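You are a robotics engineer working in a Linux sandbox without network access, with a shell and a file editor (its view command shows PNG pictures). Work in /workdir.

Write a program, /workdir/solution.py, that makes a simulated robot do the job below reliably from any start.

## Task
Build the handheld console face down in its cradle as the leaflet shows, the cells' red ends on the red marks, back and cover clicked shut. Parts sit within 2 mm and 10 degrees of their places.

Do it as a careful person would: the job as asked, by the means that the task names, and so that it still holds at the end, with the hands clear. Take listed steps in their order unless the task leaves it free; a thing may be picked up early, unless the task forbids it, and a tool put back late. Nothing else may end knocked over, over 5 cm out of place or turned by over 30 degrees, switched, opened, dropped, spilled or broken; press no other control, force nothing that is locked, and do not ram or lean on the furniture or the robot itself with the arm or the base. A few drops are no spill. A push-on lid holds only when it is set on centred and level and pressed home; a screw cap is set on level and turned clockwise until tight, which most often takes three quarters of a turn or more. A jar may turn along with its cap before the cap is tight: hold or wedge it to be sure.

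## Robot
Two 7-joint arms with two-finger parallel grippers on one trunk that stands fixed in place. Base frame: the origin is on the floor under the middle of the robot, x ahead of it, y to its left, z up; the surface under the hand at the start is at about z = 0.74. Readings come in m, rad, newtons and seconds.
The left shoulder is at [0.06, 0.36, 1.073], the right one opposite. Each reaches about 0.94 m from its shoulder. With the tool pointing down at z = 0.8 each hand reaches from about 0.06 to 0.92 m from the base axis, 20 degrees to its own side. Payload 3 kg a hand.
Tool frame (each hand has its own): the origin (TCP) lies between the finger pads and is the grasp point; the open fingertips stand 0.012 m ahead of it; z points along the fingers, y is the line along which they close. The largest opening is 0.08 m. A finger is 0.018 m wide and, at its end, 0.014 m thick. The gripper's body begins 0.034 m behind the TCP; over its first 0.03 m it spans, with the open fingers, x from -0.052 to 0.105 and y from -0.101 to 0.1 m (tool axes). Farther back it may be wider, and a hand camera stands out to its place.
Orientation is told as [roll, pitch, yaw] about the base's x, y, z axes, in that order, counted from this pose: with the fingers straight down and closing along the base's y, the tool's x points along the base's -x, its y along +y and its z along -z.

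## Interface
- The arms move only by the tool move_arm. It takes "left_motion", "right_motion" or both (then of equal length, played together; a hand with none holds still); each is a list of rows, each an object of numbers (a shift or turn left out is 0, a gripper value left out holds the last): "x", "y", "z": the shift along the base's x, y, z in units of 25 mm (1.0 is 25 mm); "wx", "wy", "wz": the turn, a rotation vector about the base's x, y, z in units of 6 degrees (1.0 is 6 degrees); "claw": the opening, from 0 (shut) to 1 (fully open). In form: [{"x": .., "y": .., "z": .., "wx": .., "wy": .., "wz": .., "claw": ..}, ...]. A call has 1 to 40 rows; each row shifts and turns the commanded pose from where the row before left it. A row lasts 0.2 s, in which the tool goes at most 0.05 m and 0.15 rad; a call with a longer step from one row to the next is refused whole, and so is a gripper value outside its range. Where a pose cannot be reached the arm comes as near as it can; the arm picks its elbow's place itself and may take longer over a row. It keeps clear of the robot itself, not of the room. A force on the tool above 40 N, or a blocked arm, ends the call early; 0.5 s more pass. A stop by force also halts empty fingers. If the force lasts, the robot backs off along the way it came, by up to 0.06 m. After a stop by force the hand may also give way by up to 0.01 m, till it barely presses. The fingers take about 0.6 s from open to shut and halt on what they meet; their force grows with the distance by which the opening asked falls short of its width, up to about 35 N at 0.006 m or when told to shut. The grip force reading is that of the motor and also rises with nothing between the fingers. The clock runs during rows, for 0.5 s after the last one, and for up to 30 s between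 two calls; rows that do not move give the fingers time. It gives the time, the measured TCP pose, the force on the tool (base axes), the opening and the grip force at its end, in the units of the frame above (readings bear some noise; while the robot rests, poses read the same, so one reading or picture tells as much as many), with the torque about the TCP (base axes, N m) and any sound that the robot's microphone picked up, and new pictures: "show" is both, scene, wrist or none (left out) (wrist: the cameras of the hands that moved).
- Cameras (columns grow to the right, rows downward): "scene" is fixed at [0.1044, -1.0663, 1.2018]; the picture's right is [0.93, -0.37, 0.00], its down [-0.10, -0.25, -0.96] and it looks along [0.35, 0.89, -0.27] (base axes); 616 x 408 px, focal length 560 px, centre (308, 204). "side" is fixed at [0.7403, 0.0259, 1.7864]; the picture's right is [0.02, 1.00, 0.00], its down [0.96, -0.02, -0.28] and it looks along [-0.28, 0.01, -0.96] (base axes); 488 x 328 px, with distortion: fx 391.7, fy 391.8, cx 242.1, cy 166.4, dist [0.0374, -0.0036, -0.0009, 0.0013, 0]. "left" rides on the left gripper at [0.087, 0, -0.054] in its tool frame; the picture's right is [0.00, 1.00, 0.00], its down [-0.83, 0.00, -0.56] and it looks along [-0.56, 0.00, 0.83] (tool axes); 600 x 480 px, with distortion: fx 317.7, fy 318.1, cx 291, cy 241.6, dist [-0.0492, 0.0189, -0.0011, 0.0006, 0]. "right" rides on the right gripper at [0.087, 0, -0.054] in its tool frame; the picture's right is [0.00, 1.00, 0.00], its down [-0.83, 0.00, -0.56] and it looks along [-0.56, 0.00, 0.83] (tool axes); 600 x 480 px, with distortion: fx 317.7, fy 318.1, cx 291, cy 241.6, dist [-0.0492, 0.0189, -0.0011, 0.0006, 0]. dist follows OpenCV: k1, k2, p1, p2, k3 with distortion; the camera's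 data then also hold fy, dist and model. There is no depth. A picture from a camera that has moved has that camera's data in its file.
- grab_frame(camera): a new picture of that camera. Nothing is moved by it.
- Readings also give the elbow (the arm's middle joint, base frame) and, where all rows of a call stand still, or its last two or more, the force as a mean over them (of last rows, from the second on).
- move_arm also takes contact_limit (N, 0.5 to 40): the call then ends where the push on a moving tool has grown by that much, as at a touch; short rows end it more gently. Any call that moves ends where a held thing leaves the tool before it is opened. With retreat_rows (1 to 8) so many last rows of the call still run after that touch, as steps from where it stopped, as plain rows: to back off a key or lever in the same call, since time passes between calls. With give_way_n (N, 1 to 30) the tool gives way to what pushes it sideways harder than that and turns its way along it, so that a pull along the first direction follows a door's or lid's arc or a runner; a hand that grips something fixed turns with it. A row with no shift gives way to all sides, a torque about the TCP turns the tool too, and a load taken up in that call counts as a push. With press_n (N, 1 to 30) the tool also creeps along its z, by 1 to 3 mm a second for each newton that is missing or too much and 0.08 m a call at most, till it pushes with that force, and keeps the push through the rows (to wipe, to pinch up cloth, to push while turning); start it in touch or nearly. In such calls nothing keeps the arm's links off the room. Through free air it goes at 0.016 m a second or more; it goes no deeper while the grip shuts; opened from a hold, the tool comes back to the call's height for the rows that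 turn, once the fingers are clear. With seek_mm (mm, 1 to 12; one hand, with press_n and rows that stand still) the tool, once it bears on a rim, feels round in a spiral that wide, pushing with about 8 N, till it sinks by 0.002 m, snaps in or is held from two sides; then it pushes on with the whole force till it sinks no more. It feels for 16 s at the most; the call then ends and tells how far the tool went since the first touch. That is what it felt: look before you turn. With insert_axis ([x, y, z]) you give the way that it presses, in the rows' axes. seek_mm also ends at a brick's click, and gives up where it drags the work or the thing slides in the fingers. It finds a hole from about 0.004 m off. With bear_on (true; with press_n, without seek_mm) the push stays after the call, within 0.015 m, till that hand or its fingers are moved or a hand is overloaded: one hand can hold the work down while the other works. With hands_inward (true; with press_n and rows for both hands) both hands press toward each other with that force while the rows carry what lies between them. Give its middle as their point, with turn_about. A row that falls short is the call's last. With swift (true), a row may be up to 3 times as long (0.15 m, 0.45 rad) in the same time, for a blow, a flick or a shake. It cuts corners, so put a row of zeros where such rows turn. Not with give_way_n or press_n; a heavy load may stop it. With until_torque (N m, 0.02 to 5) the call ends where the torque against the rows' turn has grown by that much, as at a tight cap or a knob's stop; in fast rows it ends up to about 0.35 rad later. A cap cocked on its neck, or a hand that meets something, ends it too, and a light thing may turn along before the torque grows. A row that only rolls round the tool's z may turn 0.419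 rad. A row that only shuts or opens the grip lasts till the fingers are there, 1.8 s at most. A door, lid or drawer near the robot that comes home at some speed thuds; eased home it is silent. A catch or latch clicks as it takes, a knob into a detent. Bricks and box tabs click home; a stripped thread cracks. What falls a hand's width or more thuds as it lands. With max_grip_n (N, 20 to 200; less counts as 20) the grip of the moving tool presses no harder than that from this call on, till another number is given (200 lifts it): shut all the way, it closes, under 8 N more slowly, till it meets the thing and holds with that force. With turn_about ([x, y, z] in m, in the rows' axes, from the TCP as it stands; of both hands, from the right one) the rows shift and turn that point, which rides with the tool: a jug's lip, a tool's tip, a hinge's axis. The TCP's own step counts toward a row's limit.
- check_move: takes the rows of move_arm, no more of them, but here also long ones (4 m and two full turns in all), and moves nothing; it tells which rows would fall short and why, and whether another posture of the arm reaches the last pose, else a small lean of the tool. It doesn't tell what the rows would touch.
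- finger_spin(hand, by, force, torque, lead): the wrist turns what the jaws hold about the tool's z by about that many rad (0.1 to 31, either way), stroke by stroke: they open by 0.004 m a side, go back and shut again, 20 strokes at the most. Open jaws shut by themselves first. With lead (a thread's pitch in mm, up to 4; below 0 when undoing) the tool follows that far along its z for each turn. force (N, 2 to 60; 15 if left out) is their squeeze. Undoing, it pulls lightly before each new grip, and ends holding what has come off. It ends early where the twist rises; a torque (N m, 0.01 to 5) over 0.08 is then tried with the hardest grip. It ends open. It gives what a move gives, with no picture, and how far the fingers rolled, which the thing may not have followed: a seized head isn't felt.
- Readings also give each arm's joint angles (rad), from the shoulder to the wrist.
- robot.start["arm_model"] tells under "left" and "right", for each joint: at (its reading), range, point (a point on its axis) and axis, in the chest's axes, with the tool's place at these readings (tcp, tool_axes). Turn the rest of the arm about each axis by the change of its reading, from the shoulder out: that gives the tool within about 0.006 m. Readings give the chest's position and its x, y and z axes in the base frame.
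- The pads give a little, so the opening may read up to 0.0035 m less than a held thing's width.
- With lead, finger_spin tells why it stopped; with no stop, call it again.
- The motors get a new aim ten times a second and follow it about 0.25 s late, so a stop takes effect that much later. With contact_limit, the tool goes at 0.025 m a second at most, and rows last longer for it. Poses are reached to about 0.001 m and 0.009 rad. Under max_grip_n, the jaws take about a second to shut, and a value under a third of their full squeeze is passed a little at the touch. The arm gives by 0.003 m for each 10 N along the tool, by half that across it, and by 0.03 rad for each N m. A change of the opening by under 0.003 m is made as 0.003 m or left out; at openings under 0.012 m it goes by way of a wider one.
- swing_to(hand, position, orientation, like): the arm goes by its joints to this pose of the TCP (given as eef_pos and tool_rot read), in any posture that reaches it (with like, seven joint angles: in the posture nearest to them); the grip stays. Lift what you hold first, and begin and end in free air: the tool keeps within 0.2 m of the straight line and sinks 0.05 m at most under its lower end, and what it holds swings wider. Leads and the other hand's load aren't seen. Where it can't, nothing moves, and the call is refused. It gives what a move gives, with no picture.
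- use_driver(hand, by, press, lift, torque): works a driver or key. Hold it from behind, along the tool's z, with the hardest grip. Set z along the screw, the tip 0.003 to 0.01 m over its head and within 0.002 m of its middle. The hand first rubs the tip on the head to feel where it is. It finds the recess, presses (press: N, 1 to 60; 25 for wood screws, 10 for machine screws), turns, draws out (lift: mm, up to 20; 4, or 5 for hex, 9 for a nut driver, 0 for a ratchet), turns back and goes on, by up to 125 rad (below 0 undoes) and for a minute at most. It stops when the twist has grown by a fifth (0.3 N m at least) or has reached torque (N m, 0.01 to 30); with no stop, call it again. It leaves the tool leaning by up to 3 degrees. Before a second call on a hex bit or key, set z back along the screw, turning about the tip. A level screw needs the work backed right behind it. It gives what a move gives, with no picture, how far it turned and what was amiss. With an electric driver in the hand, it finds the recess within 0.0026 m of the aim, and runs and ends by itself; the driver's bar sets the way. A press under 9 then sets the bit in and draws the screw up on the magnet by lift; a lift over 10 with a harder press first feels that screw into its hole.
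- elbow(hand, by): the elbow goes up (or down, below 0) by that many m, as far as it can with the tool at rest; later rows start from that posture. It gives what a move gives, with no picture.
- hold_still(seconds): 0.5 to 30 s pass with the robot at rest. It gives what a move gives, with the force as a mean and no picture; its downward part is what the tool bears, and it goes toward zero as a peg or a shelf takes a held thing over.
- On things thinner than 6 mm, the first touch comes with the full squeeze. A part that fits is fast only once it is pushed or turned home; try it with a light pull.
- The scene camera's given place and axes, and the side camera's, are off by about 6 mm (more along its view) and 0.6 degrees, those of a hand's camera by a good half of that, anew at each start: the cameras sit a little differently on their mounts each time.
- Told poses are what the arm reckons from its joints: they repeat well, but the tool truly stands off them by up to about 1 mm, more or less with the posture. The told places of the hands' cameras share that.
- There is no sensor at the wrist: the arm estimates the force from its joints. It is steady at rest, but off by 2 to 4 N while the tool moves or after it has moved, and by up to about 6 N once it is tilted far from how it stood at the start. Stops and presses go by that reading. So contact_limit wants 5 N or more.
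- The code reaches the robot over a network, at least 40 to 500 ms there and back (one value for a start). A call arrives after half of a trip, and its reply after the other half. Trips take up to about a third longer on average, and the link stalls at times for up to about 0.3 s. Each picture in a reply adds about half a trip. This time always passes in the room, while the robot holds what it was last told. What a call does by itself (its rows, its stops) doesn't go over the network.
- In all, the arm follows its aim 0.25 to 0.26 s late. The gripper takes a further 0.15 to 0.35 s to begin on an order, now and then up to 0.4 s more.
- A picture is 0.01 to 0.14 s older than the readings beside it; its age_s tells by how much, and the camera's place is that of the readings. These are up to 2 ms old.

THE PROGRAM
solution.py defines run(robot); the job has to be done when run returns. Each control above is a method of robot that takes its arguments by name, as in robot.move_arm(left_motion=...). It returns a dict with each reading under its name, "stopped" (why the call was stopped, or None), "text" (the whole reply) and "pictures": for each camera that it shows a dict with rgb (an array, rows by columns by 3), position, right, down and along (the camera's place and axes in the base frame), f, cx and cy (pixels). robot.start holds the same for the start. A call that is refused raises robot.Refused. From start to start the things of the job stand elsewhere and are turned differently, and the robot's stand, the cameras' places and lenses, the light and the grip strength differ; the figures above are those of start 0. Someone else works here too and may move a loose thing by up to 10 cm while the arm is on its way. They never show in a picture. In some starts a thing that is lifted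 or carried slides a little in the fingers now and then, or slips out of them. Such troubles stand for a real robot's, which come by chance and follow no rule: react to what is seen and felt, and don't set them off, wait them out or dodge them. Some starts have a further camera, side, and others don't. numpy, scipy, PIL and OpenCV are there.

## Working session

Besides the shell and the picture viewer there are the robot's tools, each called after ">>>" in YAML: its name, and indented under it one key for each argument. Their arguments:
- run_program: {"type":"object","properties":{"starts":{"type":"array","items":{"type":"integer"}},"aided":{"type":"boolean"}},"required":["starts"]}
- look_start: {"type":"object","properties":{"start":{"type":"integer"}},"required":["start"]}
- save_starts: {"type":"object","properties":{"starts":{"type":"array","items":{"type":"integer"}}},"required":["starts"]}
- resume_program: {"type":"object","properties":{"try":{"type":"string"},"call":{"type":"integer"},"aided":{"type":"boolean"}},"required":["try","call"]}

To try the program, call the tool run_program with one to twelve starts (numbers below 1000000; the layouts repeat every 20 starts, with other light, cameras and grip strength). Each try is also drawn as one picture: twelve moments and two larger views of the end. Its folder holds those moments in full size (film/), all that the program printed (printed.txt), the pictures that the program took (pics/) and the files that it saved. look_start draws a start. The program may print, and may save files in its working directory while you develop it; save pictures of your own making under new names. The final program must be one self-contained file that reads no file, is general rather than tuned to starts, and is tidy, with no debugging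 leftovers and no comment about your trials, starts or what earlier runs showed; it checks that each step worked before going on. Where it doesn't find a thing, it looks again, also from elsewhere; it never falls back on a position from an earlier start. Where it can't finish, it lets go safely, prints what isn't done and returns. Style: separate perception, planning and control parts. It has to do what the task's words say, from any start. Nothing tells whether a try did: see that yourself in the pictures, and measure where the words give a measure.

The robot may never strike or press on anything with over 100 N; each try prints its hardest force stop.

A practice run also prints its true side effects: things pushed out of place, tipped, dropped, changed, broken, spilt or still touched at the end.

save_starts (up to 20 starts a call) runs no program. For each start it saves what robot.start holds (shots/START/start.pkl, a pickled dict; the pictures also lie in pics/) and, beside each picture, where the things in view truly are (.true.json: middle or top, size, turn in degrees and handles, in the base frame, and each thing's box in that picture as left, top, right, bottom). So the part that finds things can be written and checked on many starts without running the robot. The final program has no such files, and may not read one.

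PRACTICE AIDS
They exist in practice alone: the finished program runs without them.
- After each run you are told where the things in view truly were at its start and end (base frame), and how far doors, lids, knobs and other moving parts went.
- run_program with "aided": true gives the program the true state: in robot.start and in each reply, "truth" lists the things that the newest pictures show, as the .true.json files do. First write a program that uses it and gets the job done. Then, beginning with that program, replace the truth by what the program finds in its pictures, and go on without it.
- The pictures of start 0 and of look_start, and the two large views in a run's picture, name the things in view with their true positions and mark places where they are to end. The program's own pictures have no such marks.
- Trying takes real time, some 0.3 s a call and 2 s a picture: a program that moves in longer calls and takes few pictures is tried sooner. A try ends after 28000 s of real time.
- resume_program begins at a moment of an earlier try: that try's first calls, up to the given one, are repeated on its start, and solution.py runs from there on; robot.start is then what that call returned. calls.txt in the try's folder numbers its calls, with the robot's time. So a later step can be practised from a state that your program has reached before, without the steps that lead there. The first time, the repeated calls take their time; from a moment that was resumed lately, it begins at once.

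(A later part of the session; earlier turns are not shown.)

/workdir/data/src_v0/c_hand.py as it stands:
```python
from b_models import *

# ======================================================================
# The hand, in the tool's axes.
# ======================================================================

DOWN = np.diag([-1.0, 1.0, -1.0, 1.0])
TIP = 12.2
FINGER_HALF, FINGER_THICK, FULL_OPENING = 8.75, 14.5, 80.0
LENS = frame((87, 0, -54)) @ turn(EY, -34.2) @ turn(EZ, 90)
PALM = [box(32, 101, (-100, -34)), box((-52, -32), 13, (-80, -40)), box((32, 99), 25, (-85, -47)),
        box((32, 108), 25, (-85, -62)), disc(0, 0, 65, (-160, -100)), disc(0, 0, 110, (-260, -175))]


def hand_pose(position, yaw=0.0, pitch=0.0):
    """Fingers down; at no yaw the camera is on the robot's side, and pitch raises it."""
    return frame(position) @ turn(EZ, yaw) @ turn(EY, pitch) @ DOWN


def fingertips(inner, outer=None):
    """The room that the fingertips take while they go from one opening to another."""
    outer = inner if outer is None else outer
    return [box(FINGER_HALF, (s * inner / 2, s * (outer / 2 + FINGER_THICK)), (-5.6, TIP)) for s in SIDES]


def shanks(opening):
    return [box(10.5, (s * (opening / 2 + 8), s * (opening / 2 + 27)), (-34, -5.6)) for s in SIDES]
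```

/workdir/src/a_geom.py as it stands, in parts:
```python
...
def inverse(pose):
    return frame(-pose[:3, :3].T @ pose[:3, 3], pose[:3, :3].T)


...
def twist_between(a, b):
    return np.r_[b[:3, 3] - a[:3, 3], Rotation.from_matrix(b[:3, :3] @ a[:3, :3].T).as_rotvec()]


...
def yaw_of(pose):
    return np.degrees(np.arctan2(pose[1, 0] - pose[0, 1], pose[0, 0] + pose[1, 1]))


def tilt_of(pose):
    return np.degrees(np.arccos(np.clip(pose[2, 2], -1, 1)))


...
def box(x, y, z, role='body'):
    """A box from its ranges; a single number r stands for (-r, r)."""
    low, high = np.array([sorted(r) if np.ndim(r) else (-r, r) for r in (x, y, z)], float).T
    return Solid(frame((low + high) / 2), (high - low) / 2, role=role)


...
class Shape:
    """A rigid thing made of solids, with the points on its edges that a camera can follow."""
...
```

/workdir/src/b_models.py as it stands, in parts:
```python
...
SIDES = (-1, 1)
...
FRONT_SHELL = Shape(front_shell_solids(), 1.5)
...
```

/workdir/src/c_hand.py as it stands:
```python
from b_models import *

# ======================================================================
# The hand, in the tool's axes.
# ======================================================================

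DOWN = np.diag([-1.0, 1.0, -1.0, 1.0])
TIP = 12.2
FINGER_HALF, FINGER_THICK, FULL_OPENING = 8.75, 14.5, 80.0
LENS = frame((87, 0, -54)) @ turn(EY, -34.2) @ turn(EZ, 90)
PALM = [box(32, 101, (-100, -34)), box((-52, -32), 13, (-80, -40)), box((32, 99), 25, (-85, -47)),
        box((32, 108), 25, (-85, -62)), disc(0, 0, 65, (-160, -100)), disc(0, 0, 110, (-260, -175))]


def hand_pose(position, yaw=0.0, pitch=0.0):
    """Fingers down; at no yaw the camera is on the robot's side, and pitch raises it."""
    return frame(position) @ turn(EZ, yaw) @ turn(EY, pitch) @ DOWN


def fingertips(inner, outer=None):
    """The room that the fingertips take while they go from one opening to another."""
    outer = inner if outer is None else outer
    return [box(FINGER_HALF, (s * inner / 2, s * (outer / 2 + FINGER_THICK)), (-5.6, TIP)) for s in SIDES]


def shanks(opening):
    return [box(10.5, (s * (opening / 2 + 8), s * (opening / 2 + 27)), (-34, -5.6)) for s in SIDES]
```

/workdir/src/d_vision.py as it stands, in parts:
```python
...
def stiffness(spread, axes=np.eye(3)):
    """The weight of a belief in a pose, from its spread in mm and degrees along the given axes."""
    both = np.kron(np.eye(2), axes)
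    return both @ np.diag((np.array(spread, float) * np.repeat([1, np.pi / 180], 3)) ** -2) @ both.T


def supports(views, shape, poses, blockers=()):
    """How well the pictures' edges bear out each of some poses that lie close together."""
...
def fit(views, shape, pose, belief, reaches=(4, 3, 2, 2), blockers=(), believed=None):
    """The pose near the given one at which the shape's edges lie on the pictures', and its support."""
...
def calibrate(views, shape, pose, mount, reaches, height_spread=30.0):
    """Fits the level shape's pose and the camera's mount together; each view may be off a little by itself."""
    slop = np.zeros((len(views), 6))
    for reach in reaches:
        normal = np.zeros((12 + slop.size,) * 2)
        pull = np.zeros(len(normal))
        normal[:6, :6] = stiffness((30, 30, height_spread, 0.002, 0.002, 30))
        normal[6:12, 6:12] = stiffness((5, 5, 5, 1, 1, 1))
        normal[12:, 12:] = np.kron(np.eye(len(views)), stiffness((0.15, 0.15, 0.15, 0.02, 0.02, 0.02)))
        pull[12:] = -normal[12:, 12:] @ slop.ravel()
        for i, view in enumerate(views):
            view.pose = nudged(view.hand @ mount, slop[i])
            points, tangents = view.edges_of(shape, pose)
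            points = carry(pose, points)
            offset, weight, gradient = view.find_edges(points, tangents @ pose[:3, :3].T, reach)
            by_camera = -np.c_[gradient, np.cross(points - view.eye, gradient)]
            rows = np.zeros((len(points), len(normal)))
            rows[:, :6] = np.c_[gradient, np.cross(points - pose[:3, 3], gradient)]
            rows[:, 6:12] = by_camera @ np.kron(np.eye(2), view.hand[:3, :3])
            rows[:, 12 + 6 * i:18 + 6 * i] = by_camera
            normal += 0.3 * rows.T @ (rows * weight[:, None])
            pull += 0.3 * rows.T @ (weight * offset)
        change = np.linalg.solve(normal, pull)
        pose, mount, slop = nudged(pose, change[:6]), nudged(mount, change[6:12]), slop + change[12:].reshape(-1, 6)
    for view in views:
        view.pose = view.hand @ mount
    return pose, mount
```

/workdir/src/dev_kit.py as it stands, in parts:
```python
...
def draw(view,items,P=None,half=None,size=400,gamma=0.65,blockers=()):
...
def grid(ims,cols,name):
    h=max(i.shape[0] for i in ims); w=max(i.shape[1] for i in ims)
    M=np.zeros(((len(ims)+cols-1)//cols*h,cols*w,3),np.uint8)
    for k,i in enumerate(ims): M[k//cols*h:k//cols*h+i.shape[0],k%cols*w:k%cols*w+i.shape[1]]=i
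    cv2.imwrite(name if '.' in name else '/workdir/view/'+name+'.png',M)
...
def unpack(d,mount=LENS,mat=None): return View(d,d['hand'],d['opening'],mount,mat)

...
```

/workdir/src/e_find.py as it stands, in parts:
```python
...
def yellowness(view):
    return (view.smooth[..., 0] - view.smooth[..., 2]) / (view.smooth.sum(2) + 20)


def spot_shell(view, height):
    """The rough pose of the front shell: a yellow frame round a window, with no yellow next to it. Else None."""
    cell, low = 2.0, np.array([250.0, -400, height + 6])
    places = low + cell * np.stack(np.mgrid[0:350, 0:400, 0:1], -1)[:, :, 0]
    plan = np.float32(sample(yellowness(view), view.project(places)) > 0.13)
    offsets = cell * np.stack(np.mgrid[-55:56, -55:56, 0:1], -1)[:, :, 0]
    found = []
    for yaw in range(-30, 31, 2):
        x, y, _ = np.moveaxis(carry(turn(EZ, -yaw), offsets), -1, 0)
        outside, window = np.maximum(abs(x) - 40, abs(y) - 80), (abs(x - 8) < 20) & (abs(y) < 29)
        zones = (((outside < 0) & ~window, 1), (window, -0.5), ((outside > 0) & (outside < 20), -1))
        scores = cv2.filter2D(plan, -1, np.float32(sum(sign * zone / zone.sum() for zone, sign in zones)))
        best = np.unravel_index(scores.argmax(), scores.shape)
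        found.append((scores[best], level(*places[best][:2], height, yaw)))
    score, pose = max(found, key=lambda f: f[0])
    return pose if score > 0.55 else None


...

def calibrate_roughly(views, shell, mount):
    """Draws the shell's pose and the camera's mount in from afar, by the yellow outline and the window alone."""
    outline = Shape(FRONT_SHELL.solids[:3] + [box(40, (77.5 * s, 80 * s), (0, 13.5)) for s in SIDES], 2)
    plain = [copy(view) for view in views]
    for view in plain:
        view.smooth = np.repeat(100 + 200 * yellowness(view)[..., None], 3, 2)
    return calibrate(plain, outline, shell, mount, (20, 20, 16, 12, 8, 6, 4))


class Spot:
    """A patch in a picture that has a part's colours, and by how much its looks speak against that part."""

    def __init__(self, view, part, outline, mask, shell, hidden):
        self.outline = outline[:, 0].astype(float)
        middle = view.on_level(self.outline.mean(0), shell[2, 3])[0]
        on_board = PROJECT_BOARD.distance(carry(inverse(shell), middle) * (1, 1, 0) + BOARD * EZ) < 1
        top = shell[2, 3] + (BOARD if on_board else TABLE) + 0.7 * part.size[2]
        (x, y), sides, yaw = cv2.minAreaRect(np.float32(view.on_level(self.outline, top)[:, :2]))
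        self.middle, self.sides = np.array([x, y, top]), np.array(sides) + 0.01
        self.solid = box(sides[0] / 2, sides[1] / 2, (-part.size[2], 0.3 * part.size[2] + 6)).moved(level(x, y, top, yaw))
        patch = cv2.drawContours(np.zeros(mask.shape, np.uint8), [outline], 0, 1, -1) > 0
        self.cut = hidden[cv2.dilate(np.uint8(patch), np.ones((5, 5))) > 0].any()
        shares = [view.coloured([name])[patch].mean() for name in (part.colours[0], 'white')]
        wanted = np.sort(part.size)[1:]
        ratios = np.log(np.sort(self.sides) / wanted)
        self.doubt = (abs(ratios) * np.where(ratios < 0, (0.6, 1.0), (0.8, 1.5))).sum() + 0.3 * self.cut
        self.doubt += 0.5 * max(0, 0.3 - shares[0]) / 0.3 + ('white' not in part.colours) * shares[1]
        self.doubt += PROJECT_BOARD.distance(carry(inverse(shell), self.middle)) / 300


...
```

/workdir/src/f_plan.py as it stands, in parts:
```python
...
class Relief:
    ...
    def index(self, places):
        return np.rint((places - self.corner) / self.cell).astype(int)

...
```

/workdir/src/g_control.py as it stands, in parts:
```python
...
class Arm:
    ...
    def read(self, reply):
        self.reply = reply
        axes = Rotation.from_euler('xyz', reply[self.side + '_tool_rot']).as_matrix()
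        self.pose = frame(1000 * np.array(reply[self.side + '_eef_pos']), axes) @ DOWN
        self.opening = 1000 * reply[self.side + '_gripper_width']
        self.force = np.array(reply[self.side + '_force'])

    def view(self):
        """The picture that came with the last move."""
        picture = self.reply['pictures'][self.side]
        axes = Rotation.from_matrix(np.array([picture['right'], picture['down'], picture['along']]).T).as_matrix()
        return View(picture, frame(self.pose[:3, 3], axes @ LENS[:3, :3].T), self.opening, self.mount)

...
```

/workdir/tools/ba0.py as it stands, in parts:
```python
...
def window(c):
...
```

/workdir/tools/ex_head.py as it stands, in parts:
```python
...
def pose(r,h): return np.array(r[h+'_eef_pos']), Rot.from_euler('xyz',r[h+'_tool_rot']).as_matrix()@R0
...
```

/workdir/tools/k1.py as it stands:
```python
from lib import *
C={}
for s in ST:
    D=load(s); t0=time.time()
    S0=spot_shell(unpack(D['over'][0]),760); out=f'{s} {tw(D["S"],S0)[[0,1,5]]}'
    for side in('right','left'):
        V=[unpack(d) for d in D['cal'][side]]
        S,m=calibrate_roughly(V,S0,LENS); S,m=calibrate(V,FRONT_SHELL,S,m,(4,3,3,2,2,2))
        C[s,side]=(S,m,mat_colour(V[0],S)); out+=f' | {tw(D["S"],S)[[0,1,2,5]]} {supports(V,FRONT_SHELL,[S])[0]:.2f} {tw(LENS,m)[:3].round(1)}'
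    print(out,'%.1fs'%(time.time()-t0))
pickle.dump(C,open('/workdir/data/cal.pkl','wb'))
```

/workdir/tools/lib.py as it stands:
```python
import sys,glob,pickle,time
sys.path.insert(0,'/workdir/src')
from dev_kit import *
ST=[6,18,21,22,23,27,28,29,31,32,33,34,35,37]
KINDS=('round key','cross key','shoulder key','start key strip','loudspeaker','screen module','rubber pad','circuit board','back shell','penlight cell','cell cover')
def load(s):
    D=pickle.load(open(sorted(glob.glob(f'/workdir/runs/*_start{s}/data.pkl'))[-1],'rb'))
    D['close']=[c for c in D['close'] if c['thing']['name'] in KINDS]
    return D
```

```bash
cd /workdir; python3 - <<'E'
p='src/e_find.py'; t=open(p).read()
a=t.index('def calibrate_roughly'); b=t.index('class Spot')
t=t[:a]+'''def line_up(view, shell):
    """Moves the view's camera so that its picture of the shell falls on the shell's supposed pose."""
    outline = Shape(FRONT_SHELL.solids[:3] + [box(40, (77.5 * s, 80 * s), (0, 13.5)) for s in SIDES], 2)
    plain = copy(view)
    plain.smooth = np.repeat(50 + 200 * yellowness(view)[..., None], 3, 2)
    seen = spot_shell(view, shell[2, 3], [yaw_of(shell)])[1]
    seen = fit([plain], outline, seen, stiffness((5, 5, 5, 0.2, 0.2, 2)), (12, 10, 8, 6, 4))[0]
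    seen = fit([view], FRONT_SHELL, seen, stiffness((2, 2, 2, 0.3, 0.3, 1)), (4, 3, 3, 2))[0]
    view.pose = shell @ inverse(seen) @ view.pose


'''+t[b:]
t=t.replace('''def spot_shell(view, height):
    """The rough pose of the front shell: a yellow frame round a window, with no yellow next to it. Else None."""''','''def spot_shell(view, height, yaws=range(-30, 31, 2)):
    """The likeness and rough pose of what looks most like the front shell: a lone yellow frame round a window."""''')
t=t.replace("for yaw in range(-30, 31, 2):","for yaw in yaws:")
t=t.replace('''    score, pose = max(found, key=lambda f: f[0])
    return pose if score > 0.55 else None
''','''    return max(found, key=lambda f: f[0])
''')
open(p,'w').write(t)
p='src/d_vision.py'; t=open(p).read()
t=t.replace("slop = np.zeros((len(views), 6))","slop = np.array([twist_between(view.hand @ mount, view.pose) for view in views])")
open(p,'w').write(t)
p='tools/k1.py'; t=open(p).read()
t=t.replace("S0=spot_shell(unpack(D['over'][0]),760); out=f'{s} ","sc,S0=spot_shell(unpack(D['over'][0]),760); out=f'{s} {sc:.2f} ")
t=t.replace("S,m=calibrate_roughly(V,S0,LENS); S,m=calibrate(V,FRONT_SHELL,S,m,(4,3,3,2,2,2))","[line_up(v,S0) for v in V]; S,m=calibrate(V,FRONT_SHELL,S0,LENS,(2,4,3,3,2,2,2))")
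open(p,'w').write(t)
E
python3 tools/k1.py
```

```text
6 0.78 [-1.  5.  0.] | [-0.27  0.25 -0.39  0.  ] 0.48 [ 2.3 -0.6  1.6] | [-0.64 -0.1   0.07 -0.03] 0.47 [-1.7  0.7  0.7] 4.5s
18 0.77 [-1. -1.  0.] | [ 0.55 -0.14 -0.45 -0.08] 0.46 [ 2.2  1.4 -2. ] | [-0.21 -0.19  0.22  0.09] 0.49 [ 2.  -3.7 -1.4] 4.3s
21 0.80 [-3.  1.  0.] | [ 0.24  0.44  0.5  -0.02] 0.53 [-0.2 -0.2 -1.7] | [-0.11  0.11 -0.   -0.92] 0.44 [-3.4  3.3  6.1] 4.5s
22 0.62 [-9.  1.  0.] | [-0.72  0.62  0.7  -0.1 ] 0.49 [-4.9  0.4 -1.5] | [ 0.15  0.31  0.13 -0.07] 0.53 [-1.4  0.1  1.5] 4.6s
23 0.78 [-1. -3.  0.] | [ 0.    0.63 -1.98 -2.07] 0.30 [ 0.8  7.  -1.8] | [-0.58 -0.29 -0.19 -0.05] 0.54 [-3.3  0.4 -3.2] 4.4s
27 0.77 [1. 3. 0.] | [ 0.46 -0.75  0.34 -0.03] 0.49 [ 6.3 -2.8 -3.1] | [ 0.05  0.3  -0.39  0.08] 0.51 [-1.2 -0.9 -3.9] 4.4s
28 0.77 [ 3. -1.  0.] | [-1.21  0.4   0.27  0.09] 0.49 [ 6.   0.4 -2. ] | [-0.1   0.34 -0.28  0.11] 0.50 [ 1.5 -2.6 -1.4] 4.7s
29 0.82 [-1.  3.  0.] | [-0.22  0.07 -0.13 -0.01] 0.49 [-1.8  0.6  5.5] | [-0.2   0.05  0.23  0.06] 0.44 [-1.2 -1.   1.2] 4.7s
31 0.76 [-1.  1.  0.] | [-0.16  0.27  0.23  0.11] 0.49 [-0.8 -3.3  1.8] | [ 0.55 -0.47 -0.31 -0.63] 0.52 [-1.  -3.   3.2] 4.7s
32 0.78 [-3. -1.  0.] | [-0.09 -0.03 -0.06  0.07] 0.45 [ 1.2 -0.8 -2.1] | [ 0.09  0.49  0.13 -0.16] 0.49 [-0.7 -0.2  0.1] 4.8s
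33 0.75 [-11.  -5.   0.] | [ 0.07 -0.21 -0.01 -0.14] 0.55 [-0.1  2.4 -4.3] | [ 0.26 -0.15  0.02 -0.1 ] 0.46 [-1.1 -3.5  1.8] 4.7s
34 0.75 [-7.  3.  0.] | [ 0.51  0.03 -0.76 -0.66] 0.50 [-3.6 -2.7  0.4] | [ 0.23 -0.13  1.4   0.15] 0.39 [-0.7 -4.3  3.4] 4.5s
35 0.79 [-3. -3.  0.] | [ 0.05  0.19 -0.51  0.24] 0.49 [-2.5  2.4 -2.8] | [-0.08  0.42 -0.21  0.2 ] 0.48 [-0.5  4.   1.6] 4.4s
37 0.78 [-1. -1.  0.] | [-0.16  0.27 -0.35 -0.08] 0.49 [2.2 1.9 0.3] | [-0.45  0.66 -0.85  0.19] 0.50 [-0.   1.6 -2.5] 4.5s
```

```bash
cd /workdir; cat > tools/k2.py <<'E'
from lib import *
C=pickle.load(open('/workdir/data/cal.pkl','rb'))
for s,side in((23,'right'),(21,'left'),(28,'right'),(31,'left'),(33,'right'),(34,'left'),(34,'right')):
    D=load(s); S,m,_=C[s,side]; V=[unpack(d,m) for d in D['cal'][side]]
    print(s,side,np.array([supports([v],FRONT_SHELL,[S])[0] for v in V]),np.array([fit([v],FRONT_SHELL,S,stiffness((2,2,2,.5,.5,1)))[1] for v in V]),[(round(yaw_of(v.hand@DOWN)),round(tilt_of(v.hand@DOWN))) for v in V])
    S0=spot_shell(unpack(D['over'][0]),760)[1]; V=[unpack(d) for d in D['cal'][side]]; [line_up(v,S0) for v in V]; print('   lined',np.array([supports([v],FRONT_SHELL,[S0])[0] for v in V]))
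D=load(33); S,m,_=C[33,'right']; V=[unpack(d,m) for d in D['cal']['right']]
ims=[]
for v in V[:2]:
    S1=fit([v],FRONT_SHELL,S,stiffness((2,2,2,.5,.5,1)))[0]; ims.append(draw(v,[(FRONT_SHELL,S1)],S[:3,3],95,950))
grid(ims,2,'a')
E
python3 tools/k2.py
```

```text
23 right [0.34 0.29 0.32 0.26 0.29 0.28] [0.41 0.32 0.38 0.33 0.3  0.32] [(-20, 34), (160, 8), (80, 8), (20, 8), (-60, 8), (-20, 8)]
   lined [0.37 0.31 0.3  0.27 0.3  0.27]
21 left [0.5  0.4  0.43 0.43 0.42 0.45] [0.58 0.54 0.55 0.49 0.5  0.55] [(-120, 34), (60, 8), (-20, 8), (-80, 8), (-160, 8), (140, 8)]
   lined [0.34 0.43 0.34 0.49 0.28 0.36]
28 right [0.55 0.49 0.47 0.48 0.46 0.51] [0.55 0.49 0.49 0.5  0.48 0.52] [(-40, 34), (140, 8), (-140, 8), (60, 8), (0, 8), (-60, 8)]
   lined [0.54 0.5  0.49 0.5  0.48 0.46]
31 left [0.51 0.44 0.55 0.5  0.58 0.55] [0.61 0.59 0.59 0.52 0.6  0.6 ] [(-140, 34), (40, 8), (-40, 8), (-100, 8), (140, 8), (140, 34)]
   lined [0.61 0.6  0.59 0.52 0.43 0.6 ]
33 right [0.59 0.55 0.53 0.58 0.59 0.49] [0.6  0.55 0.53 0.59 0.6  0.52] [(140, 34), (-20, 8), (60, 8), (-140, 8), (-140, 34), (-180, 8)]
   lined [0.6  0.46 0.39 0.41 0.59 0.5 ]
34 left [0.41 0.4  0.36 0.42 0.39 0.34] [0.54 0.51 0.44 0.54 0.51 0.41] [(-60, 34), (140, 8), (-140, 8), (40, 8), (-20, 8), (-80, 8)]
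   lined [0.3  0.48 0.32 0.37 0.35 0.35]
34 right [0.49 0.48 0.46 0.51 0.53 0.52] [0.53 0.49 0.48 0.54 0.56 0.53] [(-20, 34), (160, 8), (80, 8), (20, 8), (-60, 8), (-20, 8)]
   lined [0.5  0.47 0.48 0.53 0.52 0.53]
```

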